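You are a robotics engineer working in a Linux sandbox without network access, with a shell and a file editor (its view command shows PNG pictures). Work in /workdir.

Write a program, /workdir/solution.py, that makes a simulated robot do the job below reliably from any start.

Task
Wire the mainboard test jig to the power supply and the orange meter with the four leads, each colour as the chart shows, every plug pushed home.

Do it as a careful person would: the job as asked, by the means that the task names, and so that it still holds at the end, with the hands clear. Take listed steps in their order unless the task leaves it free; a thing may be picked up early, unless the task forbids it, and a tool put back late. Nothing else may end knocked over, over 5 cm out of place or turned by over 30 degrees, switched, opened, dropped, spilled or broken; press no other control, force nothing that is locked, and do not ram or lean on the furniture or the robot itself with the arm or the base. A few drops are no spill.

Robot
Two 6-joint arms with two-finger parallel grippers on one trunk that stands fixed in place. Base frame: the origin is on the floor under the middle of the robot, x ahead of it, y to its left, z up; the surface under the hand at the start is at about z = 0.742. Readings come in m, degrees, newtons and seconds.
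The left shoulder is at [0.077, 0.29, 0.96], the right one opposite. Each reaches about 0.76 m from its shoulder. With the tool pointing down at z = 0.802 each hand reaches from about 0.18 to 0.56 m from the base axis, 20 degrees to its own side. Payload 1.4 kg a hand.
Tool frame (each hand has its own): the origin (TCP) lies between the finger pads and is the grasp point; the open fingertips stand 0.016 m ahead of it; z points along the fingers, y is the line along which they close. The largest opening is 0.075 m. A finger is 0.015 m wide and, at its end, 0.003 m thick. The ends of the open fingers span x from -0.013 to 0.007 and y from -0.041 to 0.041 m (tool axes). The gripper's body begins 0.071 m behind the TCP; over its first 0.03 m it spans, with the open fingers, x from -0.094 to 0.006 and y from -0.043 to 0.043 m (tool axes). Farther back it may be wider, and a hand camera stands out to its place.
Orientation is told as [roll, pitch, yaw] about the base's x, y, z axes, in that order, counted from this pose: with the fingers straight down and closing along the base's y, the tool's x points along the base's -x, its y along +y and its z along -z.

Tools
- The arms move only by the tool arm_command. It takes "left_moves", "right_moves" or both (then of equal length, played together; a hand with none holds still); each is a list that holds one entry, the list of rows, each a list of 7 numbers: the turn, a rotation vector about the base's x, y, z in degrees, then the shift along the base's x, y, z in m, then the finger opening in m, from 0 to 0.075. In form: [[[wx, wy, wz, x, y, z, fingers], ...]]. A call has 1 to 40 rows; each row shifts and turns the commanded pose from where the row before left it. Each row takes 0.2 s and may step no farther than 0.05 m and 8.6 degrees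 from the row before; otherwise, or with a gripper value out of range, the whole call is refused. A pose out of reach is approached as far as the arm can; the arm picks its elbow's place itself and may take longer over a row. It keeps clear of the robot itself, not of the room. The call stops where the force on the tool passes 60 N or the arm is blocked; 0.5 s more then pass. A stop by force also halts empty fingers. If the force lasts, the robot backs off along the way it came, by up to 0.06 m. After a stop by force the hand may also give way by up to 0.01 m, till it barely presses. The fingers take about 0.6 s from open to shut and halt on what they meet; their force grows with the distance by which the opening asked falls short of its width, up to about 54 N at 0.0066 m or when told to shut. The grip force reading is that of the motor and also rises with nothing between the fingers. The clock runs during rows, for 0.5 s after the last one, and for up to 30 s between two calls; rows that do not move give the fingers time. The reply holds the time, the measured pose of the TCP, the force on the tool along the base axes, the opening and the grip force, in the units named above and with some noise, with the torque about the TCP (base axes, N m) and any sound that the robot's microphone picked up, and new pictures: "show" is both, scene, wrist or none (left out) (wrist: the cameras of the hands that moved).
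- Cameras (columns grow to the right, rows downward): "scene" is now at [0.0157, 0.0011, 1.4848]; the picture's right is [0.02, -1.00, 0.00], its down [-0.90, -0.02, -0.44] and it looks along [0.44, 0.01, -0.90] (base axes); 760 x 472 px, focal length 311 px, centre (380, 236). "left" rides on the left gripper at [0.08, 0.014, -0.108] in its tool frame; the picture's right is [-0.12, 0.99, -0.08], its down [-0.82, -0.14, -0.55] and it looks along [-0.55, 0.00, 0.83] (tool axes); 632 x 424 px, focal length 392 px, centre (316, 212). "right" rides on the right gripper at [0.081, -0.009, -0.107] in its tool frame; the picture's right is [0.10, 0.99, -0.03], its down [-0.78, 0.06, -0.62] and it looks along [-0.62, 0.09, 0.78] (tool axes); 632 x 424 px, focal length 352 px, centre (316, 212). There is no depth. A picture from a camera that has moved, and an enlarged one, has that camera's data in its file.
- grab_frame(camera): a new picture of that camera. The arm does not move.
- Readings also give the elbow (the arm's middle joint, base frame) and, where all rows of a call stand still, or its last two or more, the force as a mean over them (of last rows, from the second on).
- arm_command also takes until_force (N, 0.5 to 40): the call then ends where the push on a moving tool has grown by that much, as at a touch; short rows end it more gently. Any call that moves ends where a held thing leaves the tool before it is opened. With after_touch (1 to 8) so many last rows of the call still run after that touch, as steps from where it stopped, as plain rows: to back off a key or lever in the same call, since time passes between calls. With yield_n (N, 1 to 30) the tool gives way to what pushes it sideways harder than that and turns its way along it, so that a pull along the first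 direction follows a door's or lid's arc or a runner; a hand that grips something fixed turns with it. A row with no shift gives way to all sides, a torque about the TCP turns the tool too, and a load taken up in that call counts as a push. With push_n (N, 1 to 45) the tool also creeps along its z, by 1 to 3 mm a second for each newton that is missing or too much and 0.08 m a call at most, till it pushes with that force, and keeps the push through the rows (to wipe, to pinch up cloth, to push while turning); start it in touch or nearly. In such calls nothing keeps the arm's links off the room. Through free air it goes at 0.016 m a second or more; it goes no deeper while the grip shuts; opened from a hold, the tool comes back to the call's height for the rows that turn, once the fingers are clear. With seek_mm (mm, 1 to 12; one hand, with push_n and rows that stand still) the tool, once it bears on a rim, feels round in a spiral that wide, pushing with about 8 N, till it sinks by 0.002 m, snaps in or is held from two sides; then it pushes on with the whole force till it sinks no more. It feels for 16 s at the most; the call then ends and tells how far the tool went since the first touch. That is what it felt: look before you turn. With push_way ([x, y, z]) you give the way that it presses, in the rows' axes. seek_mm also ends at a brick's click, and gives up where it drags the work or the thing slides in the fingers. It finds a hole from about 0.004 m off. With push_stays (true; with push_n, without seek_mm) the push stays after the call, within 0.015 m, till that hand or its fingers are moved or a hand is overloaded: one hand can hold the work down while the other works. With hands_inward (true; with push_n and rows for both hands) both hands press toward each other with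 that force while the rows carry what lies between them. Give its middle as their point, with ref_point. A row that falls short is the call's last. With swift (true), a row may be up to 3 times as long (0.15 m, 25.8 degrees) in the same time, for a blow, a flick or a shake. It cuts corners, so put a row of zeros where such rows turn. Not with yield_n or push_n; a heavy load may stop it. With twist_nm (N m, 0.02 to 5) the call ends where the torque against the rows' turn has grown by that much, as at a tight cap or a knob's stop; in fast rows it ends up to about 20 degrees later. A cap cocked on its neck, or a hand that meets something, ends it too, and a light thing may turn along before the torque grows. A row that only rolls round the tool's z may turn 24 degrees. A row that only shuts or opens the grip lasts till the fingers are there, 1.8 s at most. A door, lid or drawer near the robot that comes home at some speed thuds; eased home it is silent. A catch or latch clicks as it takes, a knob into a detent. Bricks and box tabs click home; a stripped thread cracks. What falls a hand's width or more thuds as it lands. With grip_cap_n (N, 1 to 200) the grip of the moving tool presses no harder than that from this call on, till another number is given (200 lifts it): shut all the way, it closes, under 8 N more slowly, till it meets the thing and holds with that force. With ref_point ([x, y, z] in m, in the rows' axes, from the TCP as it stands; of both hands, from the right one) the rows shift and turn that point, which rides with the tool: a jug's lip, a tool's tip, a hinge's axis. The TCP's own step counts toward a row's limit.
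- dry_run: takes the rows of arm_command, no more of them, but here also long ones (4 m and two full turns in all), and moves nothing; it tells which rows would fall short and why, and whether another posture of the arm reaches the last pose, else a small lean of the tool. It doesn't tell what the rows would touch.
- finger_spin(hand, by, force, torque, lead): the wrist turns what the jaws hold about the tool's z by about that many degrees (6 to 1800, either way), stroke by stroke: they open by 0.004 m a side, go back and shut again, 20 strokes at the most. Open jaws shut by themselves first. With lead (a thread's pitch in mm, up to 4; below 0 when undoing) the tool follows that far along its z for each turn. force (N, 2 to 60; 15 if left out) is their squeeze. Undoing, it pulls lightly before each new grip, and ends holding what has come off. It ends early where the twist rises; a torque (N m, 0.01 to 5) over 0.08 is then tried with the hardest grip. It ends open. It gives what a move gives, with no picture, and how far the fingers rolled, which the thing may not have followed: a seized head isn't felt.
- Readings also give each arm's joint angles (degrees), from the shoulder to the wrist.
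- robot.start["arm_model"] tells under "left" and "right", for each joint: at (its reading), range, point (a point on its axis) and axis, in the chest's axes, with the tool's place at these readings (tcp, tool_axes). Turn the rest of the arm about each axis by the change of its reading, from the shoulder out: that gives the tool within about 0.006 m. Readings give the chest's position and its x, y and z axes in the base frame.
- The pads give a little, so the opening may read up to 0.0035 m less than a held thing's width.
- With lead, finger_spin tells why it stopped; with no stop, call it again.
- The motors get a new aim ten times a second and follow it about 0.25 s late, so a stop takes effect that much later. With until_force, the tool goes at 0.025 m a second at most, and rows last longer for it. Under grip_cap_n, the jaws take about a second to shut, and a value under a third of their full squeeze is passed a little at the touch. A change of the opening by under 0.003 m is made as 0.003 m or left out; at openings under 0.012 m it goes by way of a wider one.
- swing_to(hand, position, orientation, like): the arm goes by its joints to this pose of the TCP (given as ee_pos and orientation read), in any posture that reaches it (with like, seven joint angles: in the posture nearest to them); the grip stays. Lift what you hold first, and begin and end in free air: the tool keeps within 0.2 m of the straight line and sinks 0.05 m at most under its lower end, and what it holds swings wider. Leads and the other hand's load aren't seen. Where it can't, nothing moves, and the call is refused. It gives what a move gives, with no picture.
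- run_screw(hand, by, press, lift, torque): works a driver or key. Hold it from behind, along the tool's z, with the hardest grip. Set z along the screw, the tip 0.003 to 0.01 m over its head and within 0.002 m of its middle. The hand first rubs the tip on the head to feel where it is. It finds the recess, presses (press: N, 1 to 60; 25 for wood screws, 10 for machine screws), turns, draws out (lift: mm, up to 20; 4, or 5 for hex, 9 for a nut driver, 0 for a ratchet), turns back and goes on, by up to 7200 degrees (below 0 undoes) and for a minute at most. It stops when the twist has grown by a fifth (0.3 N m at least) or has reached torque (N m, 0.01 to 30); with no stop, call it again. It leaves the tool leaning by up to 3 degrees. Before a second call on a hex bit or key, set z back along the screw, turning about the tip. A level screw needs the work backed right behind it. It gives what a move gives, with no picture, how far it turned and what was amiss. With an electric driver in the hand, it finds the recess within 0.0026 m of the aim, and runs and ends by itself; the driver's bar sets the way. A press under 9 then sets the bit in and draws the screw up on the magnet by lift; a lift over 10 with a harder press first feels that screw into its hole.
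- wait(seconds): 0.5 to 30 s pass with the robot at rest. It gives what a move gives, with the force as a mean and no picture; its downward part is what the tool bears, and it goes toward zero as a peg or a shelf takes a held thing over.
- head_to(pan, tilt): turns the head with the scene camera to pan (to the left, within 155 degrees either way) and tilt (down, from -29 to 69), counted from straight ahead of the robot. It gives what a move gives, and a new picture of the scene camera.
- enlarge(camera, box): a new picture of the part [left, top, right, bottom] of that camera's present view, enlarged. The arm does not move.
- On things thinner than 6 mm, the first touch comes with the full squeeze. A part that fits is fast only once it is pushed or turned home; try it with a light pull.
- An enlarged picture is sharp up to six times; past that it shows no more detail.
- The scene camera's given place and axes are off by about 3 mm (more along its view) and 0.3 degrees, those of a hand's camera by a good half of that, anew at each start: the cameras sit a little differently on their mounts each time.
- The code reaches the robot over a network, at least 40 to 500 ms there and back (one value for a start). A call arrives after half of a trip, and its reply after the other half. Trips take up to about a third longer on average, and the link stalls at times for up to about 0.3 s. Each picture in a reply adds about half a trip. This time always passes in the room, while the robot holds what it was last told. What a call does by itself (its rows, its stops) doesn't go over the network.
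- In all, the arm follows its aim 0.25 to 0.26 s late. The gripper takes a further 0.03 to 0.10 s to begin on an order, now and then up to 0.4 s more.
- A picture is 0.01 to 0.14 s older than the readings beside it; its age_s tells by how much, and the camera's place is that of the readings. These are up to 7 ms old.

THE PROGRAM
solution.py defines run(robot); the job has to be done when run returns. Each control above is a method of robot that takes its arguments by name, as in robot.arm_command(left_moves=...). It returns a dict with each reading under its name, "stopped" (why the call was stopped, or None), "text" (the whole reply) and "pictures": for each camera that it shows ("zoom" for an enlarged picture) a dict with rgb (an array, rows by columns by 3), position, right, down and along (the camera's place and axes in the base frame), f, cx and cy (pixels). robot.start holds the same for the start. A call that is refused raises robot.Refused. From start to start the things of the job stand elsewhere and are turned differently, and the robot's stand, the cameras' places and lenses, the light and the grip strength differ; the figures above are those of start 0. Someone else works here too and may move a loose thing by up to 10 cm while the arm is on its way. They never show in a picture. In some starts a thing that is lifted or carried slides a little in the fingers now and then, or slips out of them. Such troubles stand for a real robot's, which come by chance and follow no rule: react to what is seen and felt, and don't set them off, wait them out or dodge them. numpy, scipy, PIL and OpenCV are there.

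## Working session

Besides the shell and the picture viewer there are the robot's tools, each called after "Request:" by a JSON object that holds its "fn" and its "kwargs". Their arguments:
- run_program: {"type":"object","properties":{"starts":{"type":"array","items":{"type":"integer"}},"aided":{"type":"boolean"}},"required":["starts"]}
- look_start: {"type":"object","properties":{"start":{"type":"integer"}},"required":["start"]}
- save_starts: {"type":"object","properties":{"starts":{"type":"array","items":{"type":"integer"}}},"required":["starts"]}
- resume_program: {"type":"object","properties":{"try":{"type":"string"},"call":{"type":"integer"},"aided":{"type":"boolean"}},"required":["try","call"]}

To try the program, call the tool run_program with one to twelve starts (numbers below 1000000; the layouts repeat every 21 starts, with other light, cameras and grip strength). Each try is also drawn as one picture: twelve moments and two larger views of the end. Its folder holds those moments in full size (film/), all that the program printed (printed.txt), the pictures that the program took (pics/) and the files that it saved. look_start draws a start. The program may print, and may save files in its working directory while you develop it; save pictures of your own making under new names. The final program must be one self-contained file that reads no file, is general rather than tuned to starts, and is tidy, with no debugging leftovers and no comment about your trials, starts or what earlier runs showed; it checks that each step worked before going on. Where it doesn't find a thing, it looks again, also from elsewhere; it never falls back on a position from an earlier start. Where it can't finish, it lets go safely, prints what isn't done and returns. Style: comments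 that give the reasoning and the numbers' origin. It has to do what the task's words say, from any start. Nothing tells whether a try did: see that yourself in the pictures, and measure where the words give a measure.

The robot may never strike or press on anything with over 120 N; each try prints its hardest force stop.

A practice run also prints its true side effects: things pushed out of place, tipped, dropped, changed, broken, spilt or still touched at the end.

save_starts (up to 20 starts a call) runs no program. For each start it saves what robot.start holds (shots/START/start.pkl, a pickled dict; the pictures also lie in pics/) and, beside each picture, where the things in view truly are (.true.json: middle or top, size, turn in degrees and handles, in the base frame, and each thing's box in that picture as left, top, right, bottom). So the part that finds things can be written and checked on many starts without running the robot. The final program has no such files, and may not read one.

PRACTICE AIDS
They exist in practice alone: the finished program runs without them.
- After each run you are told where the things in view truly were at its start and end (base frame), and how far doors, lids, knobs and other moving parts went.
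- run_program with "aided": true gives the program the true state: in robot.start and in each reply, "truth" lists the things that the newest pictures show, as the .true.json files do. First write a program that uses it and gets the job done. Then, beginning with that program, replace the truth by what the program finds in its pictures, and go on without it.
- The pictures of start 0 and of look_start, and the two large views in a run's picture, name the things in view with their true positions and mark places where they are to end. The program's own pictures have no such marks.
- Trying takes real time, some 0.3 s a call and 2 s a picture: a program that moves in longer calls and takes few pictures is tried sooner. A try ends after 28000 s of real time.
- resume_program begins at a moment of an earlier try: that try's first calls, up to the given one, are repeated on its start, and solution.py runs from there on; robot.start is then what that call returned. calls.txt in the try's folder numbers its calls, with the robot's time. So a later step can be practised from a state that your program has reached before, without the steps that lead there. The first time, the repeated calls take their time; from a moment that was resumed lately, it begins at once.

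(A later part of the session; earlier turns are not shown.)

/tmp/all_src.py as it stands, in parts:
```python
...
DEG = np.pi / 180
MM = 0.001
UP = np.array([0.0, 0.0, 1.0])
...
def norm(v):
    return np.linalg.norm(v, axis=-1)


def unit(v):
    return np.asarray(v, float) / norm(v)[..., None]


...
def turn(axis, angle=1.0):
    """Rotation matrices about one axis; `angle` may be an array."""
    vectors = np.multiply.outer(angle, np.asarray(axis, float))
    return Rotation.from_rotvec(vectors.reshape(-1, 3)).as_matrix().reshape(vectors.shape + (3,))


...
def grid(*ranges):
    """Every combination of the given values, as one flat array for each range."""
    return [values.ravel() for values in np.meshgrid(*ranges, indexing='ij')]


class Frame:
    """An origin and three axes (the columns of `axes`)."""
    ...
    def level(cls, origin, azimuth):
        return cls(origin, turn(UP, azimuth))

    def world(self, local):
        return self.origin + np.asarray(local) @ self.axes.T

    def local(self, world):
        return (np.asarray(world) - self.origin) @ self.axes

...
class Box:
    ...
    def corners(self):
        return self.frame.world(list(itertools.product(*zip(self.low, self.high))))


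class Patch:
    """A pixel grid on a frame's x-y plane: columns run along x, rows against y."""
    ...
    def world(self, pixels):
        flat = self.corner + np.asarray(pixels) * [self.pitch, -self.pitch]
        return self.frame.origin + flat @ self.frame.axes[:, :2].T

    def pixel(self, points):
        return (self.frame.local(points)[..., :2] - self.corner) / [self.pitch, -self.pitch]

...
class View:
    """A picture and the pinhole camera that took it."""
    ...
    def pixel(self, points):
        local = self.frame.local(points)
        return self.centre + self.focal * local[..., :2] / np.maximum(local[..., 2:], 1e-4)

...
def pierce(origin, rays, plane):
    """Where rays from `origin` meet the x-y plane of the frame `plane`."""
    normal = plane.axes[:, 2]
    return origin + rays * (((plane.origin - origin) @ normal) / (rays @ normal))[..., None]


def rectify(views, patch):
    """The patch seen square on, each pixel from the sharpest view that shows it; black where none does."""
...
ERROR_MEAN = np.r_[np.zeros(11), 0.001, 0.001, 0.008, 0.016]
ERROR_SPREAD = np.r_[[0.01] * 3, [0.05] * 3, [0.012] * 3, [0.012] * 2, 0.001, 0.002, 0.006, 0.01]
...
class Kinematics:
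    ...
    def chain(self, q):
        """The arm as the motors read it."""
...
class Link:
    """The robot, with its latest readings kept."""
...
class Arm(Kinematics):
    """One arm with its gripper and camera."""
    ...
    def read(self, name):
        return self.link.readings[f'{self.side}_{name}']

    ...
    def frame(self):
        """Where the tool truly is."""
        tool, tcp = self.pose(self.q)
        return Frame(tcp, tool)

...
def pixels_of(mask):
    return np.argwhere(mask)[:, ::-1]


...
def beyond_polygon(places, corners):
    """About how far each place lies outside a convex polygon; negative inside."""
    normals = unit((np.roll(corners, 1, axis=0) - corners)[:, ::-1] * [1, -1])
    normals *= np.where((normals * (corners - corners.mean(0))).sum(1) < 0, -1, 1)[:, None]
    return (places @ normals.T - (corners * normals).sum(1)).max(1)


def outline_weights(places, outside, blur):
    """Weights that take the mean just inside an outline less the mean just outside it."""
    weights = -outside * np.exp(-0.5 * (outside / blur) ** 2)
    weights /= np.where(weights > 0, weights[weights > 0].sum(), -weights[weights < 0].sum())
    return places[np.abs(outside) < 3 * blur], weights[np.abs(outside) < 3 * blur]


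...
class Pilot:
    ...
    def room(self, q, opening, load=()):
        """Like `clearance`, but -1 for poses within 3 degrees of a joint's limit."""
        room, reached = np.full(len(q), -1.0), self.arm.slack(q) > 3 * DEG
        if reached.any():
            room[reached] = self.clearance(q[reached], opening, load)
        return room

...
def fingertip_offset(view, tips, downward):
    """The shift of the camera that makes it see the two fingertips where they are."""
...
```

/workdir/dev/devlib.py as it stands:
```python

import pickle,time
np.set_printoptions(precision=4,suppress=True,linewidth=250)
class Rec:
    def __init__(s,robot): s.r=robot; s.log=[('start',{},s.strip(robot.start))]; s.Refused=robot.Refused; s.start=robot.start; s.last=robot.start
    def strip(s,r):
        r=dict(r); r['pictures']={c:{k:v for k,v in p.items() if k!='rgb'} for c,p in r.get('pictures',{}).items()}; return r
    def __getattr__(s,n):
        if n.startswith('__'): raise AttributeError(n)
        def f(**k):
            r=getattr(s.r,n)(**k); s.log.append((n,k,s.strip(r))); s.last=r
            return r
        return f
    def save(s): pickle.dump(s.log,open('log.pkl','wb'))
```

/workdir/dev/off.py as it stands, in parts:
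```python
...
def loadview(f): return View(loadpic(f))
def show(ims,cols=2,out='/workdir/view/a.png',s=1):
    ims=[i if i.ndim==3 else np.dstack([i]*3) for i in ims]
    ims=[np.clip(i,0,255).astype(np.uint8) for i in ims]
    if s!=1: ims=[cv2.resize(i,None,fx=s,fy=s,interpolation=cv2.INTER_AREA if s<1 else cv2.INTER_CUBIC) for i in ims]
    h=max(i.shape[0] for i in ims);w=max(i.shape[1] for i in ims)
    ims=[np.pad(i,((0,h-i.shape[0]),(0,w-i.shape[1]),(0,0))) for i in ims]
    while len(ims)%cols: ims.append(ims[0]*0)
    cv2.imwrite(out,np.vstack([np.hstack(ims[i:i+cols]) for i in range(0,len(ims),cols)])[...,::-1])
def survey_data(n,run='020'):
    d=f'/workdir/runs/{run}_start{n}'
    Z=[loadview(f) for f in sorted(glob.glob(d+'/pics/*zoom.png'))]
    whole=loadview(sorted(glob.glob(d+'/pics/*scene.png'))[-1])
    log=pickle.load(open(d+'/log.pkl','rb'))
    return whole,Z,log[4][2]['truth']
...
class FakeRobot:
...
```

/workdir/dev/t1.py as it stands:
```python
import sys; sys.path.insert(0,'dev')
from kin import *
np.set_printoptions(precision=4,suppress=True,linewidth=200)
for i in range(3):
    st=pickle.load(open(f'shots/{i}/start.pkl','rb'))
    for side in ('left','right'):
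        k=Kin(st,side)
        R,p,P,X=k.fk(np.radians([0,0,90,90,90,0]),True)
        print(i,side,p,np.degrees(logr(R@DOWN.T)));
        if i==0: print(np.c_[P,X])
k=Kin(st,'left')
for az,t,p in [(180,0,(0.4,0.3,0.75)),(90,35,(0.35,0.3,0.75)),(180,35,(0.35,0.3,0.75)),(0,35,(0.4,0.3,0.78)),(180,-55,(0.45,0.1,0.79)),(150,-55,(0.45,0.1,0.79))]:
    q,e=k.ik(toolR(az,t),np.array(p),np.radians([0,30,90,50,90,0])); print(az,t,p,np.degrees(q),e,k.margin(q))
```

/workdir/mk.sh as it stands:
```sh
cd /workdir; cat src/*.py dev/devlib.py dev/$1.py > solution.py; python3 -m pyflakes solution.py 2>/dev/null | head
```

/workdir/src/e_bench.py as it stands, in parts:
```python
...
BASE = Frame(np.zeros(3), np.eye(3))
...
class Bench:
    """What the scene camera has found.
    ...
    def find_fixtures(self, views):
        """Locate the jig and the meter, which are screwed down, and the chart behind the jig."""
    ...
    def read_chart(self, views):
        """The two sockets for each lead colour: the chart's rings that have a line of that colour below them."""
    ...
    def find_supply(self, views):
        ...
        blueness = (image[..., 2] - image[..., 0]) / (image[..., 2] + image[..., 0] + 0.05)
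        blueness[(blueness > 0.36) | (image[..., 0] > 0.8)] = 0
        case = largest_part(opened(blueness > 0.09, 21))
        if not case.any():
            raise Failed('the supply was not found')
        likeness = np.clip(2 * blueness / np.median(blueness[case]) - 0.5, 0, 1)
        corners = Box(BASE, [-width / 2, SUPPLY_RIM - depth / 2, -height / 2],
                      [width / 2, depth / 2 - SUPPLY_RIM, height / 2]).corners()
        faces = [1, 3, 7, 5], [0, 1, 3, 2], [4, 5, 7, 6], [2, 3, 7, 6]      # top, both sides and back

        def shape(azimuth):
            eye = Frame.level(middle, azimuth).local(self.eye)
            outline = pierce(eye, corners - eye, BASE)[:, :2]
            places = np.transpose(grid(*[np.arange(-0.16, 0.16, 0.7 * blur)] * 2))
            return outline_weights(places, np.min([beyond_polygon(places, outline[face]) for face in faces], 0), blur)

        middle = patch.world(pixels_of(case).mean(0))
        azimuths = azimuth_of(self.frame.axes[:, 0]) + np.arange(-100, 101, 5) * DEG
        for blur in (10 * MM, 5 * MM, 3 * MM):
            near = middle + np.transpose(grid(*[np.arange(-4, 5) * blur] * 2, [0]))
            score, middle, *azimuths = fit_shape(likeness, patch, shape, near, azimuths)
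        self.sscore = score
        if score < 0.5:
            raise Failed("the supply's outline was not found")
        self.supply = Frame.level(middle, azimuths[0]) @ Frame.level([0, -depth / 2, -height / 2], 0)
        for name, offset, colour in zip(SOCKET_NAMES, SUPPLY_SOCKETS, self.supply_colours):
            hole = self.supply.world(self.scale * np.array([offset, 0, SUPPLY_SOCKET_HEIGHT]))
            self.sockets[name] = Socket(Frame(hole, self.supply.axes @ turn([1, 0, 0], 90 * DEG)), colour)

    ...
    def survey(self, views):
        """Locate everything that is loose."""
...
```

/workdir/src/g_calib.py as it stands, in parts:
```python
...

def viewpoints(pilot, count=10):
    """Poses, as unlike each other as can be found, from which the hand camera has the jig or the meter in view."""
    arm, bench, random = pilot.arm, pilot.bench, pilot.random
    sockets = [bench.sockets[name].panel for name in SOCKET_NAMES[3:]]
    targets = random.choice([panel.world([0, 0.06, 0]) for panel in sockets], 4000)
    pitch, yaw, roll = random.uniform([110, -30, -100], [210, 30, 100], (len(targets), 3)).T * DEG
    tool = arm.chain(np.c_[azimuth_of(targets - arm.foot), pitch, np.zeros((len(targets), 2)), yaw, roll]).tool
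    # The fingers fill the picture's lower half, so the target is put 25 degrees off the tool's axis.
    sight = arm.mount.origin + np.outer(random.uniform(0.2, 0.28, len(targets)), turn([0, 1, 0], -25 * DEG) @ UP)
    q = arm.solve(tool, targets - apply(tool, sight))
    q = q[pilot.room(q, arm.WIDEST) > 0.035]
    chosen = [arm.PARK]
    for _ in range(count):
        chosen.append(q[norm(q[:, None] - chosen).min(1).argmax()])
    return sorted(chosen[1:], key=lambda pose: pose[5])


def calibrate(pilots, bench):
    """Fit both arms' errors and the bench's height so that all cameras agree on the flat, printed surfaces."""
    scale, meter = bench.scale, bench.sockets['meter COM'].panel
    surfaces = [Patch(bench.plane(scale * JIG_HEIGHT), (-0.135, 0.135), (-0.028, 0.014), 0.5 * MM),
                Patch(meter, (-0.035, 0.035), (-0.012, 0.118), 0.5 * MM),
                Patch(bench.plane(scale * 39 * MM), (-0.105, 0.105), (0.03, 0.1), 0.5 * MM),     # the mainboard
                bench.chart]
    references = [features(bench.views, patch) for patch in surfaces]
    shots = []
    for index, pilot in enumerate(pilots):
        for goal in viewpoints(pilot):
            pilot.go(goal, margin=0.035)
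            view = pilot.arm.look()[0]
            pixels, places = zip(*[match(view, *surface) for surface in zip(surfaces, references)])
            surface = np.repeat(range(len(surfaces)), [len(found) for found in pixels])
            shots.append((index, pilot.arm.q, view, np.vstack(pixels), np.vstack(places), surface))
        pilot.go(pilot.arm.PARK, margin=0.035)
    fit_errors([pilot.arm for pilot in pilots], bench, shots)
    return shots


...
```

```bash
cd /workdir && cp /tmp/t.py /tmp/t1.py && sed -i 's/        self.sscore = score/        self.sscore = score; self.dbg = (likeness, blueness, patch, middle, azimuths[0], shape(azimuths[0]))/' src/e_bench.py && cat > /tmp/t.py <<'EOF'
exec(open('/workdir/dev/off.py').read())
ims=[]
def one(V,h):
    b=Bench(None);b.height=h;b.find_fixtures(V);b.read_chart(V)
    try: b.survey(V)
    except Failed as e: print(e)
    l,bl,P,m,az,(pl,w)=b.dbg;im=np.dstack([l*255]*3)
    px=P.pixel(m+pl@turn(UP,az)[:,:2].T).astype(int)
    for p,x in zip(px,w):
        if x>w.max()/2: cv2.circle(im,tuple(p),1,(255,0,0),-1)
    ims.append(im);print(b.sscore)
for n in (21,2,5): w,Z,t=survey_data(n);one([w]+Z,0.742)
one([loadview(f) for f in sorted(glob.glob(f'runs/021_start8/pics/*.png'))[3:12]],0.749)
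show(ims,4,s=0.6)
EOF
python3 /tmp/t.py
```

```text
the supply's outline was not found
0.323205619863839
0.7689498343451072
the supply's outline was not found
0.49680034895890196
0.6465918297263169
```

View /workdir/view/a.png

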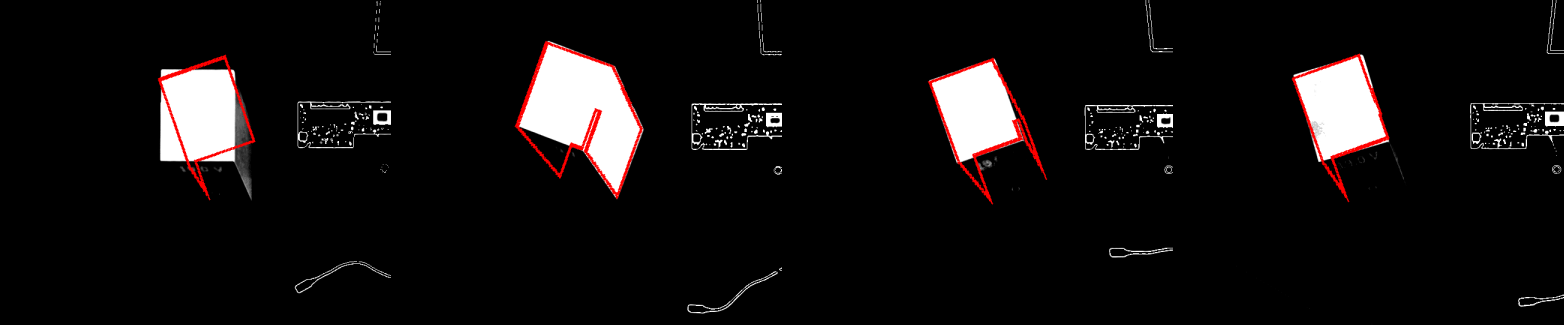

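```bash
cd /workdir && python3 - <<'EOF'
s=open('src/e_bench.py').read()
i=s.index('        faces = [1, 3, 7, 5]');j=s.index('        middle = patch.world(pixels_of(case)')
s=s[:i]+'''        top, walls = [1, 3, 7, 5], [[0, 1, 3, 2], [4, 5, 7, 6], [2, 3, 7, 6]]      # left, right and back

        def shape(azimuth):
            eye = Frame.level(middle, azimuth).local(self.eye)
            outline = pierce(eye, corners - eye, BASE)[:, :2]
            places = np.transpose(grid(*[np.arange(-0.16, 0.16, 0.7 * blur)] * 2))
            outside = beyond_polygon(places, outline[top])
            for wall in walls:
                centre, beyond = corners[wall].mean(0), beyond_polygon(places, outline[wall])
                facing = unit(centre) @ unit(eye - centre)
                if facing > 0.3:
                    outside = np.minimum(outside, beyond)
                elif facing > 0:        # seen at a grazing angle, it mirrors the room and tells nothing
                    outside[beyond < 0] = 1
            return outline_weights(places, outside, blur)

'''+s[j:]
s=s.replace("; self.dbg = (likeness, blueness, patch, middle, azimuths[0], shape(azimuths[0]))","")
open('src/e_bench.py','w').write(s)
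EOF
python3 /tmp/t1.py
```

```text
21 supply 0.97 -0.4 [[-33.9, 0.4], [1.3, 0.6], [36.6, 1.2]]
1 supply 0.95 1.0 [[-32.2, 2.8], [2.3, 1.7], [14.5, 15.3], [36.4, 0.5]]
2 supply 0.93 0.6 [[-32.1, 3.8], [2.1, 2.3], [14.4, 14.8], [36.1, 0.9]]
3 supply 0.96 -0.1 [[39.6, 4.2]]
4 supply 0.9 -0.1 [[-34.8, 0.4], [0.4, 0.1], [35.5, -0.0]]
5 supply 0.98 0.8 [[-35.6, 0.1], [-0.5, -0.5], [34.7, -0.8]]
6 supply 0.96 0.1 [[-29.9, 4.9], [3.9, 3.4], [37.9, 2.4]]Traceback (most recent call last):
  File "/tmp/t1.py", line 8, in <module>
    b,V,truth=bench_of(n);rep(n,b)
              ~~~~~~~~^^^
  File "<string>", line 29, in bench_of
  File "/tmp/all_src.py", line 695, in survey
    self.find_supply(views)
    ~~~~~~~~~~~~~~~~^^^^^^^
  File "/tmp/all_src.py", line 631, in find_supply
    raise Failed("the supply's outline was not found")
Failed: the supply's outline was not found
```

```bash
cd /workdir && sed -i 's/        self.sscore = score/        self.sscore = score; self.dbg = (likeness, blueness, patch, middle, azimuths[0], shape(azimuths[0]))/' src/e_bench.py && sed -i 's/(21,2,5)/(6,7,9)/; s/one(\[w\]+Z,0.742)/one([w]+Z,{6:.731,7:.744,9:.739}[n])/; s/ims.append(im);/ims.append(im[:400,100:550]);ims.append(rectify(V,P)[:400,100:550]);/; s/4,s=0.6/4,s=0.9/' /tmp/t.py && python3 /tmp/t.py
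```

```text
0.9550333938472274
the supply's outline was not found
0.39766802564462306
0.9789725168904484
0.9645636574592353
```

View /workdir/view/a.png

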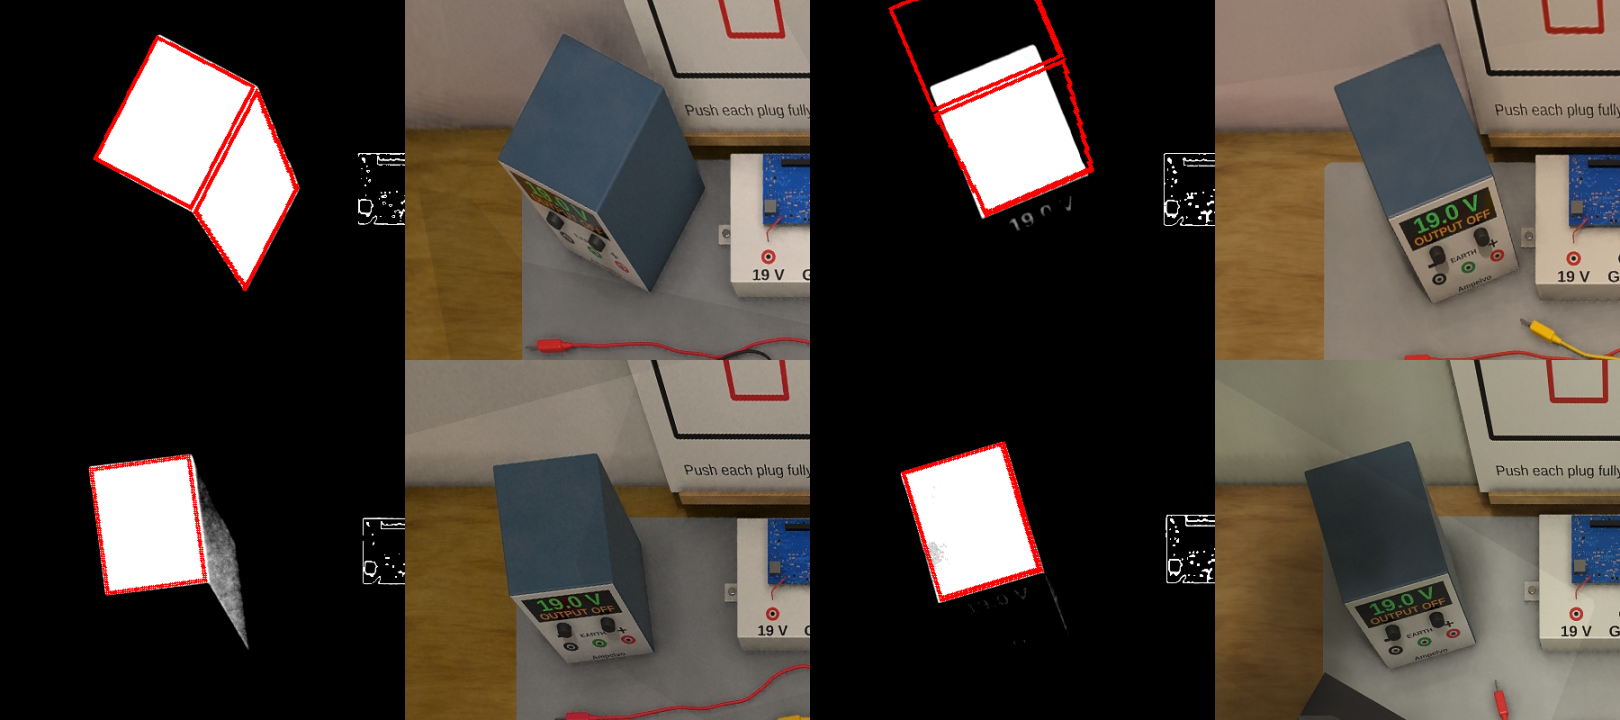

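```bash
cd /workdir && python3 - <<'EOF'
s=open('src/e_bench.py').read()
s=s.replace("; self.dbg = (likeness, blueness, patch, middle, azimuths[0], shape(azimuths[0]))","")
s=s.replace('''                if facing > 0.3:
                    outside = np.minimum(outside, beyond)
                elif facing > 0:        # seen at a grazing angle, it mirrors the room and tells nothing
''','''                # Walls help the rough search only, and not at a grazing angle, where they mirror the room.
                if facing > 0.3 and blur > 5 * MM:
                    outside = np.minimum(outside, beyond)
                elif facing > 0:
''').replace('[np.arange(-4, 5) * blur]','[np.arange(-6, 7) * blur]')
open('src/e_bench.py','w').write(s)
EOF
python3 /tmp/t1.py
```

```text
21 supply 0.97 -0.4 [[-33.9, 0.4], [1.3, 0.5], [36.6, 1.0]]
1 supply 0.98 0.5 [[-33.8, 2.4], [1.1, 1.8], [13.4, 15.3], [35.7, 1.3]]
2 supply 0.96 0.5 [[-33.8, 3.4], [0.4, 2.0], [12.8, 14.8], [34.6, 0.8]]
3 supply 0.98 -0.1 [[-61.6, 15.2]]
4 supply 0.91 -0.1 [[-34.8, -0.1], [0.4, -0.4], [35.5, -0.6]]
5 supply 0.98 0.3 [[-35.6, -0.2], [-0.4, -0.4], [34.8, -0.4]]
6 supply 0.98 -0.5 [[-32.7, 2.4], [1.8, 1.9], [10.8, 14.4], [36.7, 1.7]]
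7 supply 0.91 0.0 [[-34.9, 0.2], [0.1, 0.3], [35.1, 0.4]]
8 supply 0.97 -0.1 [[-36.0, 0.0], [-0.8, -0.3], [34.5, -0.6]]
9 supply 0.97 -0.2 [[-35.6, 0.0], [-0.6, -0.7], [34.6, -1.3]]
0 supply 0.96 -0.3 [[-34.3, 0.1], [0.9, 0.3], [36.1, 0.8]]
8 supply 0.96 -0.1 [[-36.2, 0.5], [-1.0, 0.0], [34.2, -0.2]]
10 supply 0.93 -0.2 [[-35.5, 1.3], [-0.5, 1.2], [34.5, 1.3]]
left 0.075 [-1.1304  0.0828  3.6498]
left 0.0198 [-3.5611 -0.4696  7.6197]
right 0.075 [ 0.0864 -0.3213 -1.1253]
right 0.0198 [-3.0414  0.1674  3.8687]
cal 1.4795464640530214 -0.02380817704823197 [ 0.0009  0.0042  0.0068 -0.0022  0.0058] [ 3.1 -1.   0.6 -1.4  0.2 -0.6 -2.5 -0.9  0.1 -2.1 -4.9  2.8  0.7  1.7  0.   0.9 -5.3  1.7 -0.2  0.5 -0.7 -0.9  0.5  0.7 -0.2 -1.4  2.2 -0.1  1.  -0.1 -2.   0.9  1.4  0.3 -0.1  0.1]
0.7598513711507643 0.7282247543334961
[[-0.2, -0.1], [-2.4, 0.9], [-0.7, 1.1], [-1.9, -1.9], [0.1, -0.6], [-0.3, 0.6], [-2.1, 0.9], [-0.7, -4.4], [0.3, -0.9], [0.3, 1.9], [-0.4, -0.4], [-0.7, 1.2], [-0.1, -0.3], [-1.4, -0.5], [-0.2, -0.6], [-0.2, -1.3], [0.4, 0.2], [-1.1, 0.2], [-0.0, -0.6]]
left 0.075 [-1.3122 -0.3139  2.8027]
left 0.0196 [-3.9355 -0.7934  6.9995]
right 0.075 [-3.2941  1.5884  3.3726]
right 0.0197 [-5.9816  1.7164  7.9297]
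cal 1.4386931107453438 -0.007094088252622331 [ 0.0021  0.0041  0.0076 -0.0016  0.0202] [ 1.5  1.2  0.1  0.1  0.7  0.8  0.1 -0.3 -0.6 -0.8 -5.   0.2  0.9  1.   4.3 -0.1 -1.   1.2 -0.6 -0.2  0.3 -0.7 -0.3 -0.2  0.2 -3.1  0.5  0.1 -0.3  0.7 -0.6  2.1  1.4  0.4 -0.1  0.2]
0.7473191473718163 0.6905665397644043
[[-0.1, 0.0], [0.1, 0.3], [-3.1, -1.7], [1.4, 0.3], [-0.2, 0.1], [1.2, -2.4], [-0.6, 1.1], [-0.4, 0.6], [0.2, 0.0], [-0.9, 1.6], [0.5, -0.3], [0.9, -1.3], [-1.1, -1.4], [0.5, 0.2], [-0.0, -1.6], [-0.5, 2.0], [0.6, 0.0], [0.0, 0.2], [0.4, -1.6]]
```

```bash
cd /workdir && cat > dev/fit2.py <<'EOF'
exec(open('/workdir/dev/off.py').read())
def load(run):
    D=pickle.load(open(f'runs/{run}/cal.pkl','rb'));V=[View(v) for v in D['V']]
    r=FakeRobot(0);r.start=D['start'];arms=[Arm(Link(r),s) for s in('left','right')]
    for s,w,o,a,vs in D['tips']:
        f=Frame(o,a);d=a.T@fingertip_offset(View(vs[-1]),f.world([[0.005,y*(w/2+0.0005),0.016] for y in(-1,1)]),-a[:,0])
        if w>0.05: arms[s=='right'].mount.origin+=d
    b=Bench(None);b.find_fixtures(V)
    return arms,b,[(s[0],s[1],View(s[2]),*s[3:]) for s in D['shots']]
EX={'len':[.003]*3,'camt':[.003]*3,'camr':[.005]*3,'sag6':[.05],'back':[.01]*6,'dir':[.01]*6,'gain':[.02]*6,'f':[.02],'k1':[.05],'com':[.02]*2,'twist':[.01]*4,'scene':[.01]*3}
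def fit(arms,b,shots,use,verbose=False):
    sp=np.r_[ERROR_SPREAD,sum([EX[k] for k in use],[])];n=len(sp);spread=np.r_[sp,sp,0.012,0.001,0.003,0.02,0.02,0.1]
    Q=np.array([s[1] for s in shots]);prev=np.vstack([Arm.PARK,Q[:-1]]);prev[[i for i in range(1,len(Q)) if shots[i][0]!=shots[i-1][0]]]=Arm.PARK
    def split(e):
        o={k:np.zeros(len(v)) for k,v in EX.items()};i=15
        for k in use: o[k]=e[i:i+len(EX[k])];i+=len(EX[k])
        return ERROR_MEAN+e[:15],o
    def pose(a,e):
        e,o=split(e)
        joints,axes,tool,tcp=a.chain(Q)
        masses=[(1.2,joints[:,1:3].mean(-2)),(1.0,joints[:,2:4].mean(-2)),(0.45,joints[:,3:5].mean(-2)),(1.1,tcp+tool@[-0.035+o['com'][0],0,-0.105+o['com'][1]])]
        tau=np.zeros(Q.shape)
        for j in range(1,6): tau[:,j]=(sum(9.8*m*np.cross(UP,c-joints[:,j]) for m,c in masses[min(j,4)-1:])*axes[:,j]).sum(-1)
        q=Q+e[:6]+tau*np.r_[0,e[11:15],o['sag6']]+np.tanh(tau/0.1)*o['back']+np.tanh((Q-prev)/0.02)*o['dir']+(Q-Q.mean(0))*o['gain']
        L=a.lengths.copy();a.lengths=L+o['len'];J,_,tool,tcp=a.chain(q);a.lengths=L
        tilt=turn([e[9],e[10],0]);return tilt@tool,a.foot+e[6:9]+(tcp-a.foot)@tilt.T,o
    def misses(x):
        x=x*spread;E=x[:-6].reshape(2,-1);stretch,*own,sw,up=x[-6:];P=[pose(a,e) for a,e in zip(arms,E)];res=[]
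        for i,(k,_,view,pixels,places,surface) in enumerate(shots):
            o=P[k][2]
            slopes=(surface==3)*(b.chart.frame.local(places)[:,:2]@[sw,up]-0.2*up)+(surface!=3)*(b.frame.local(places)[:,:2]@o['scene'][:2])
            places=places+(places-b.eye)*(stretch+np.r_[0,own][surface]+slopes)[:,None]
            view.frame=Frame(P[k][1][i],P[k][0][i])@Frame(o['camt'],turn(o['camr']))@arms[k].mount
            d=view.pixel(places)-view.centre
            res.append(view.centre+d*(1+o['f']+o['k1']*((d/view.focal)**2).sum(1))[:,None]-pixels)
        return np.vstack(res)
    share=np.concatenate([np.full(len(s[3]),10/(len(s[3])+20)) for s in shots])*4;x=np.zeros(len(spread))
    for tol in(50,8,2):
        w=np.sqrt(share/(1+(norm(misses(x))/tol)**2))[:,None]
        x=least_squares(lambda x:np.r_[(w*misses(x)).ravel(),x],x,method='lm',ftol=1e-3).x
    X=x*spread
    print(use,'med %.2f p90 %.2f'%(np.median(norm(misses(x))),np.percentile(norm(misses(x)),90)),'prior %.0f'%(x@x),'h %.4f'%(b.height+X[-6]*(b.height-b.eye[2])),*([np.round(x[:-6].reshape(2,-1),1),np.round(X[-6:],4)] if verbose else [np.round(x[:-6].reshape(2,-1)[:,15:],1).tolist()]))
if __name__=='__main__':
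    for run in('021_start0','021_start10'):
        A=load(run)
        for use in [[]]+[[k] for k in EX if k!='twist']: fit(*A,use)
EOF
python3 dev/fit2.py
```

```text
[] med 1.60 p90 4.91 prior 210 h 0.7659 [[], []]
['len'] med 1.27 p90 3.89 prior 117 h 0.7710 [[-2.0, -2.0, -3.7], [-0.9, -2.6, -3.5]]
['camt'] med 0.97 p90 2.58 prior 91 h 0.7506 [[1.4, -0.1, -3.6], [0.9, -0.2, -1.2]]
['camr'] med 1.35 p90 3.95 prior 182 h 0.7617 [[0.8, 3.8, -0.5], [0.4, 1.0, 2.3]]
['sag6'] med 1.67 p90 4.81 prior 205 h 0.7651 [[1.2], [0.9]]
['back'] med 1.43 p90 3.99 prior 207 h 0.7651 [[0.0, -0.2, 0.2, -0.1, -1.3, 1.6], [0.0, -3.6, 1.5, 0.4, 0.7, 0.4]]
['dir'] med 1.28 p90 3.62 prior 200 h 0.7652 [[0.2, -0.2, 0.1, 0.0, -0.7, 0.5], [-0.3, -0.2, 0.0, -0.1, -0.1, 0.1]]
['gain'] med 1.12 p90 2.89 prior 184 h 0.7667 [[-2.2, -1.0, -0.6, -0.3, -3.6, 0.1], [-0.3, 0.1, -0.8, -0.3, -0.7, 0.0]]
['f'] med 1.14 p90 3.02 prior 82 h 0.7507 [[-1.7], [-0.9]]
['k1'] med 1.45 p90 3.82 prior 141 h 0.7590 [[-1.1], [-0.3]]
['com'] med 1.23 p90 3.06 prior 227 h 0.7581 [[-1.7, 0.3], [-0.7, -2.0]]
['scene'] med 1.64 p90 4.69 prior 221 h 0.7654 [[-0.5, -4.2, 0.0], [0.4, 0.2, 0.0]]
[] med 1.69 p90 4.09 prior 171 h 0.7528 [[], []]
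['len'] med 0.88 p90 2.05 prior 164 h 0.7632 [[-3.6, -3.1, -4.1], [-2.6, -2.9, -2.6]]
['camt'] med 0.67 p90 1.60 prior 54 h 0.7377 [[1.3, 0.0, -2.9], [1.3, -0.1, -1.7]]
['camr'] med 1.45 p90 3.51 prior 210 h 0.7475 [[-0.1, 2.5, -1.3], [-0.0, 3.0, 0.2]]
['sag6'] med 1.68 p90 4.07 prior 177 h 0.7524 [[0.7], [0.1]]
['back'] med 1.16 p90 3.31 prior 172 h 0.7503 [[0.0, 3.4, -0.3, -0.5, 1.3, 0.4], [0.0, -1.4, 1.7, 0.5, 2.2, 0.4]]
['dir'] med 1.10 p90 2.65 prior 62 h 0.7524 [[-0.6, -0.1, -0.4, 0.2, -0.5, -0.4], [-0.3, -0.2, -0.2, -0.2, -0.1, -0.4]]
['gain'] med 1.09 p90 2.12 prior 161 h 0.7575 [[-1.7, -1.6, -0.6, 0.0, -2.2, 0.1], [-0.6, -0.7, -1.5, -0.5, -0.9, 0.1]]
['f'] med 0.91 p90 1.96 prior 68 h 0.7353 [[-1.4], [-1.3]]
['k1'] med 1.59 p90 3.02 prior 83 h 0.7431 [[-0.9], [-0.7]]
['com'] med 1.12 p90 2.71 prior 113 h 0.7459 [[-1.8, 2.6], [-2.1, 2.6]]
['scene'] med 1.67 p90 3.91 prior 180 h 0.7526 [[0.9, -1.4, 0.0], [0.4, -1.8, 0.0]]
```

```bash
cd /workdir && cat > /tmp/t.py <<'EOF'
__name__='x'
exec(open('/workdir/dev/fit2.py').read())
for run in('021_start0','021_start10'):
    A=load(run)
    for use in [['camt','dir'],['f','dir'],['camt','dir','f','k1'],['camt','dir','back'],['camt','dir','gain'],['camt','dir','com'],['camt','dir','camr'],['camt','dir','len']]: fit(*A,use)
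    fit(*A,['camt','dir','f','k1','back','camr','com','sag6','scene'],True)
EOF
python3 /tmp/t.py
```

```text
['camt', 'dir'] med 0.76 p90 2.40 prior 91 h 0.7505 [[1.4, 0.0, -2.8, 0.1, -0.2, -0.0, -0.2, -0.2, 0.5], [1.0, -0.2, -1.9, -0.1, 0.1, -0.2, -0.4, 0.1, 0.4]]
['f', 'dir'] med 0.96 p90 2.57 prior 95 h 0.7538 [[-1.5, 0.1, -0.2, -0.0, -0.1, -0.2, 0.7], [-0.8, -0.2, -0.1, -0.1, -0.2, -0.0, 0.3]]
['camt', 'dir', 'f', 'k1'] med 0.75 p90 2.39 prior 88 h 0.7503 [[1.1, 0.1, -2.4, 0.1, -0.2, -0.0, -0.2, -0.2, 0.5, -0.3, 0.0], [1.0, -0.2, -2.0, -0.1, 0.0, -0.2, -0.4, 0.1, 0.3, 0.1, -0.0]]
['camt', 'dir', 'back'] med 0.65 p90 1.77 prior 92 h 0.7485 [[1.0, -0.0, -3.7, 0.2, 0.1, 0.2, 0.3, -0.5, 0.0, 0.0, -2.0, 1.9, -0.7, -1.4, 0.4], [1.1, -0.2, -2.1, -0.1, 0.0, -0.2, -0.3, 0.1, 0.2, 0.0, -0.5, 0.1, 0.1, -0.1, -0.2]]
['camt', 'dir', 'gain'] med 0.74 p90 2.08 prior 75 h 0.7544 [[1.0, 0.1, -2.3, 0.1, -0.2, -0.1, -0.3, -0.1, 0.4, -1.0, 0.0, -0.2, 0.2, -0.9, 0.1], [0.8, -0.3, -0.8, -0.1, -0.0, -0.3, -0.6, 0.0, 0.4, 0.0, 0.4, 0.3, 0.6, -0.1, -0.0]]
['camt', 'dir', 'com'] med 0.73 p90 2.26 prior 101 h 0.7507 [[1.3, -0.0, -2.8, 0.1, -0.1, -0.0, -0.1, -0.3, 0.5, -0.5, 3.6], [1.0, -0.2, -1.8, -0.1, 0.0, -0.2, -0.4, 0.1, 0.3, 0.2, 0.8]]
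['camt', 'dir', 'camr'] med 0.78 p90 2.31 prior 92 h 0.7500 [[1.4, -0.1, -2.9, 0.1, -0.2, -0.0, -0.2, -0.2, 0.6, -0.8, -0.3, -0.1], [1.0, -0.2, -1.9, -0.1, 0.1, -0.2, -0.4, 0.1, 0.4, 0.2, -0.3, -0.1]]
['camt', 'dir', 'len'] med 0.78 p90 2.42 prior 82 h 0.7478 [[1.4, 0.1, -2.8, 0.1, -0.1, 0.0, -0.2, -0.2, 0.5, -0.1, 0.1, -0.0], [1.1, -0.3, -1.4, -0.1, 0.0, -0.1, -0.3, 0.0, 0.5, 1.1, 0.0, -0.3]]
['camt', 'dir', 'f', 'k1', 'back', 'camr', 'com', 'sag6', 'scene'] med 0.60 p90 1.45 prior 122 h 0.7409 [[ 1.4 -0.8  0.9 -1.   0.3 -1.  -0.6 -0.5 -0.7  0.  -1.8  0.1  0.9  0.1 -3.4  1.3 -0.3 -4.4  0.2  0.2  0.2  0.3 -0.6 -0.  -0.2 -0.   0.  -0.8  0.9 -2.   2.   0.  -0.9 -0.1 -0.1 -0.6 -5.7  0.  -0.9 -0.6  0. ]
 [ 0.1  0.7  0.  -0.5  0.5 -0.9 -0.2  0.2 -0.   0.1 -0.5 -1.  -0.7 -1.2 -1.1  1.3  0.  -3.  -0.  -0.  -0.3 -0.3  0.1  0.1 -0.2 -0.1  0.   0.7  0.   0.4  0.4  0.   0.1 -0.8 -0.1 -1.1  1.4  0.3  1.5  0.1  0. ]] [0.0014 0.0022 0.0062 0.0093 0.0026 0.0085]
['camt', 'dir'] med 0.46 p90 0.98 prior 38 h 0.7412 [[1.2, 0.1, -2.9, -0.2, -0.0, 0.1, -0.0, 0.2, -0.1], [1.1, 0.0, -1.7, -0.2, -0.2, -0.4, -0.5, -0.0, 0.4]]
['f', 'dir'] med 0.68 p90 1.61 prior 34 h 0.7397 [[-1.2, -0.2, -0.1, -0.1, -0.1, 0.1, 0.1], [-1.1, -0.1, -0.2, -0.3, -0.4, 0.1, 0.3]]
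['camt', 'dir', 'f', 'k1'] med 0.46 p90 0.95 prior 38 h 0.7418 [[1.1, 0.1, -2.8, -0.2, -0.0, 0.1, -0.0, 0.2, -0.1, 0.0, -0.0], [1.3, -0.0, -1.9, -0.2, -0.2, -0.4, -0.5, -0.1, 0.3, 0.2, 0.1]]
['camt', 'dir', 'back'] med 0.38 p90 0.88 prior 42 h 0.7421 [[1.1, 0.0, -2.6, -0.2, -0.0, 0.1, -0.0, 0.2, -0.0, 0.0, 0.5, -0.2, -0.0, 0.4, 0.0], [1.0, 0.0, -1.3, -0.1, -0.1, -0.3, -0.3, 0.0, 0.4, 0.0, 0.1, 0.6, 0.3, 0.5, -0.1]]
['camt', 'dir', 'gain'] med 0.40 p90 0.92 prior 42 h 0.7402 [[1.2, 0.1, -2.3, -0.2, -0.0, 0.1, -0.2, 0.2, 0.0, -0.1, -0.0, 0.0, 0.1, -0.7, -0.0], [1.1, 0.0, -1.6, -0.3, -0.2, -0.5, -0.6, -0.1, 0.4, 0.1, -0.1, -0.1, 0.1, -0.2, 0.0]]
['camt', 'dir', 'com'] med 0.44 p90 0.93 prior 41 h 0.7425 [[1.0, 0.1, -2.9, -0.2, -0.0, 0.1, -0.1, 0.2, -0.2, -0.6, -0.0], [0.8, 0.1, -1.6, -0.2, -0.2, -0.5, -0.6, -0.0, 0.5, -1.0, -0.3]]
['camt', 'dir', 'camr'] med 0.45 p90 0.98 prior 38 h 0.7412 [[1.2, 0.1, -2.9, -0.2, 0.0, 0.1, -0.0, 0.2, -0.1, 0.3, 0.0, 0.1], [1.1, -0.0, -1.7, -0.2, -0.2, -0.4, -0.5, -0.1, 0.4, -0.1, -0.1, 0.0]]
['camt', 'dir', 'len'] med 0.46 p90 0.98 prior 39 h 0.7421 [[1.1, 0.1, -3.1, -0.2, -0.0, 0.1, -0.0, 0.2, -0.1, -0.1, -0.3, 0.3], [1.0, 0.0, -1.7, -0.2, -0.2, -0.4, -0.5, -0.1, 0.4, -0.2, -0.0, 0.0]]
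['camt', 'dir', 'f', 'k1', 'back', 'camr', 'com', 'sag6', 'scene'] med 0.35 p90 0.83 prior 43 h 0.7419 [[ 1.   0.8 -0.2  0.2  0.7  0.7  0.6 -0.1 -0.4 -0.1 -2.3 -0.4  0.3 -0.6 -0.5  0.9  0.1 -2.3 -0.2 -0.   0.1  0.   0.2 -0.  -0.1 -0.1  0.   0.8 -0.2 -0.2  0.3  0.1  0.3 -0.3  0.1 -0.6 -0.2  0.1 -0.3  0.4  0. ]
 [-0.5  0.   0.6 -0.8 -0.3  0.2 -0.5 -0.2  0.3 -0.5 -1.3 -0.4 -0.7 -1.2 -1.2  1.   0.  -1.1 -0.1 -0.1 -0.2 -0.3  0.   0.1 -0.1  0.   0.   0.   0.6  0.3  0.6 -0.   0.1 -0.3  0.   0.1 -0.1 -0.  -0.3  0.7  0. ]] [ 0.0001  0.0034  0.0056  0.0092 -0.0048  0.0169]
```

```bash
cd /workdir && cat > /tmp/t.py <<'EOF'
exec(open('/workdir/dev/off.py').read())
ims=[]
for n in (0,10):
    D=pickle.load(open(f'runs/021_start{n}/cal.pkl','rb'))
    for s,w,o,a,vs in D['tips']:
        f=Frame(o,a)
        print(s,w,[np.round(a.T@fingertip_offset(View(v),f.world([[0.005,y*(w/2+0.0005),0.016] for y in(-1,1)]),-a[:,0])*1e3,1) for v in vs])
        if n==0:
            P=Patch(f@Frame([0.006,0,0.016],turn([0,1,0],-31*DEG)@np.array([[0,1,0],[1,0,0],[0,0,-1.]]).T),(-0.05,0.05),(-0.008,0.004),0.0001)
            im=rectify([View(vs[-1])],P)
            for y in (-w/2,w/2): im[:,int(500+y/0.0001)]=(255,0,0)
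            im[40]=(255,0,0);ims.append(im)
show(ims,1)
print(json.load(open('runs/021_start0/pics/000_left.json')))
print(D['start']['arm_model']['left'])
EOF
python3 /tmp/t.py
```

```text
left 0.075 [array([-2. , -0.1,  5.3]), array([-2.1, -0.1,  5.2])]
left 0.0198 [array([-6.5, -1.1, 12.7]), array([-6.8, -1.1, 12.8])]
right 0.075 [array([-1. , -0.1,  0.8]), array([-0.9, -0.2,  0.5])]
right 0.0198 [array([-6.2,  0.6,  9.4]), array([-6.4,  0.6,  9.3])]
left 0.075 [array([-2.2, -0.5,  4.5]), array([-2.3, -0.5,  4.4])]
left 0.0196 [array([-7.3, -1.3, 12.5]), array([-7.4, -1.4, 12.5])]
right 0.075 [array([-4.2,  1.6,  5.4]), array([-4.2,  1.6,  4.9])]
right 0.0197 [array([-8.9,  1.8, 13.3]), array([-9.2,  1.8, 13.4])]
{'position': [0.2246, 0.1507, 1.1105], 'right': [0.1246, 0.9889, 0.0805], 'down': [0.8277, -0.1483, 0.5414], 'along': [0.5473, -0.0008, -0.8369], 'f': 391.7, 'cx': 316.0, 'cy': 212.0, 'age_s': 0.065}
{'at': [40.56, 10.16, 0.0, 85.66, 83.98, 89.71, 40.3], 'range': [[-148.0, 173.0], [-88.0, 118.0], [0.0, 0.0], [2.0, 175.0], [-88.0, 88.0], [2.0, 178.0], [-118.0, 118.0]], 'point': [[0.06, 0.3, -0.0409], [0.0752, 0.287, 0.0], [0.0752, 0.287, 0.0], [0.1106, 0.2567, 0.2599], [0.3004, 0.0943, 0.2947], [0.3306, 0.0684, 0.2208], [0.3006, 0.0939, 0.1854]], 'axis': [[0.0, 0.0, -1.0], [0.6502, 0.7598, 0.0], [0.0, 0.0, 0.0], [0.6502, 0.7598, 0.0], [0.6502, 0.7598, 0.0], [0.7598, -0.6502, 0.0035], [0.0006, 0.0061, 1.0]], 'slides': [False, False, False, False, False, False, False], 'tcp': [0.2565, 0.0933, 0.0544], 'tool_axes': [[-1.0, 0.0045, 0.0005], [0.0045, 1.0, -0.0061], [-0.0006, -0.0061, -1.0]]}
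```

View /workdir/view/a.png

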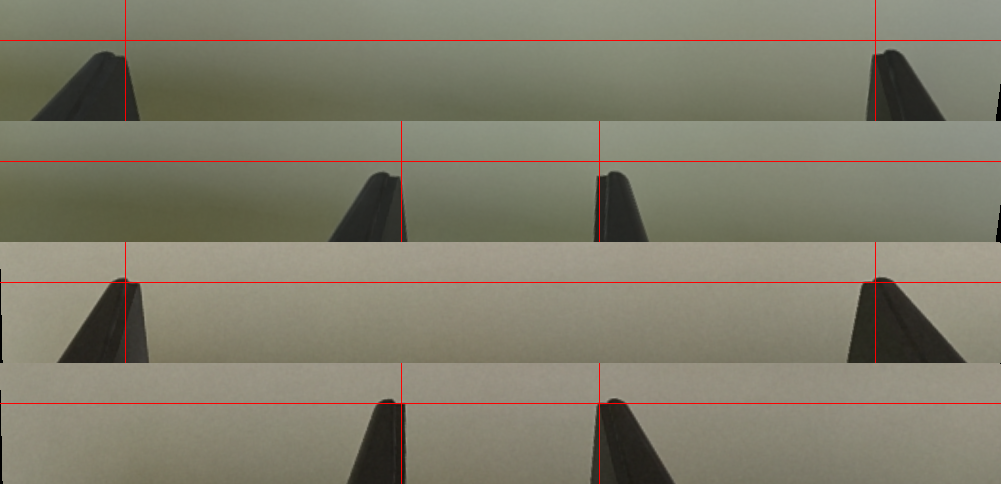

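```bash
cd /workdir && sed -i 's/w\/2+0.0005/w\/2+0.00158/' dev/fit2.py && cat > /tmp/t.py <<'EOF'
__name__='x'
exec(open('/workdir/dev/fit2.py').read())
for run in sys.argv[1:]:
    A=load(run);print(run)
    for use in [[],['dir'],['camt','dir'],['back','dir'],['camt','dir','back']]: fit(*A,use)
EOF
python3 /tmp/t.py 021_start0 021_start10; sed -i 's/    fit_errors(\[pilot.arm for pilot in pilots\], bench, shots)/    #FIT/' src/g_calib.py; sed -i 's/def viewpoints(pilot, count=10)/def viewpoints(pilot, count=24)/' src/g_calib.py; bash mk.sh d2
```

```text
021_start0
[] med 1.23 p90 3.83 prior 103 h 0.7558 [[], []]
['dir'] med 0.83 p90 2.91 prior 103 h 0.7550 [[0.2, -0.2, 0.1, -0.2, -0.5, 0.6], [-0.2, -0.1, -0.1, -0.2, -0.0, 0.2]]
['camt', 'dir'] med 0.76 p90 2.39 prior 81 h 0.7503 [[0.7, -0.1, -1.8, 0.1, -0.2, -0.0, -0.2, -0.2, 0.5], [0.3, -0.1, -0.8, -0.1, 0.1, -0.2, -0.4, 0.1, 0.4]]
['back', 'dir'] med 0.78 p90 2.31 prior 112 h 0.7542 [[0.0, -1.4, 1.9, -0.6, -1.0, 0.8, 0.2, -0.2, 0.1, 0.1, -0.6, 0.4], [0.0, -1.4, 0.5, 0.3, 0.1, 0.1, -0.1, -0.1, -0.2, -0.3, 0.0, 0.2]]
['camt', 'dir', 'back'] med 0.65 p90 1.77 prior 80 h 0.7481 [[0.4, -0.2, -2.7, 0.2, 0.1, 0.2, 0.3, -0.5, -0.0, 0.0, -2.0, 1.9, -0.7, -1.4, 0.4], [0.4, -0.1, -1.1, -0.1, 0.0, -0.2, -0.3, 0.1, 0.3, 0.0, -0.4, 0.1, 0.1, -0.1, -0.2]]
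021_start10
[] med 1.02 p90 2.33 prior 90 h 0.7444 [[], []]
['dir'] med 0.70 p90 1.47 prior 29 h 0.7453 [[-0.4, -0.1, -0.2, 0.0, -0.1, -0.2], [-0.3, -0.2, -0.3, -0.4, -0.1, 0.1]]
['camt', 'dir'] med 0.46 p90 0.98 prior 28 h 0.7412 [[0.5, -0.0, -1.8, -0.2, -0.0, 0.1, -0.0, 0.2, -0.1], [0.4, 0.0, -0.6, -0.2, -0.2, -0.4, -0.5, -0.1, 0.4]]
['back', 'dir'] med 0.54 p90 1.12 prior 47 h 0.7453 [[0.0, 1.3, -0.4, 0.1, 0.7, 0.2, -0.4, -0.2, -0.1, -0.1, -0.1, -0.0], [0.0, -0.2, 0.7, 0.2, 0.9, -0.1, -0.2, -0.1, -0.2, -0.2, -0.1, 0.3]]
['camt', 'dir', 'back'] med 0.38 p90 0.88 prior 34 h 0.7420 [[0.4, -0.1, -1.5, -0.2, -0.0, 0.1, -0.0, 0.2, -0.1, 0.0, 0.5, -0.2, -0.0, 0.4, 0.0], [0.3, 0.0, -0.2, -0.1, -0.1, -0.3, -0.3, 0.0, 0.4, 0.0, 0.1, 0.6, 0.3, 0.5, -0.1]]
```

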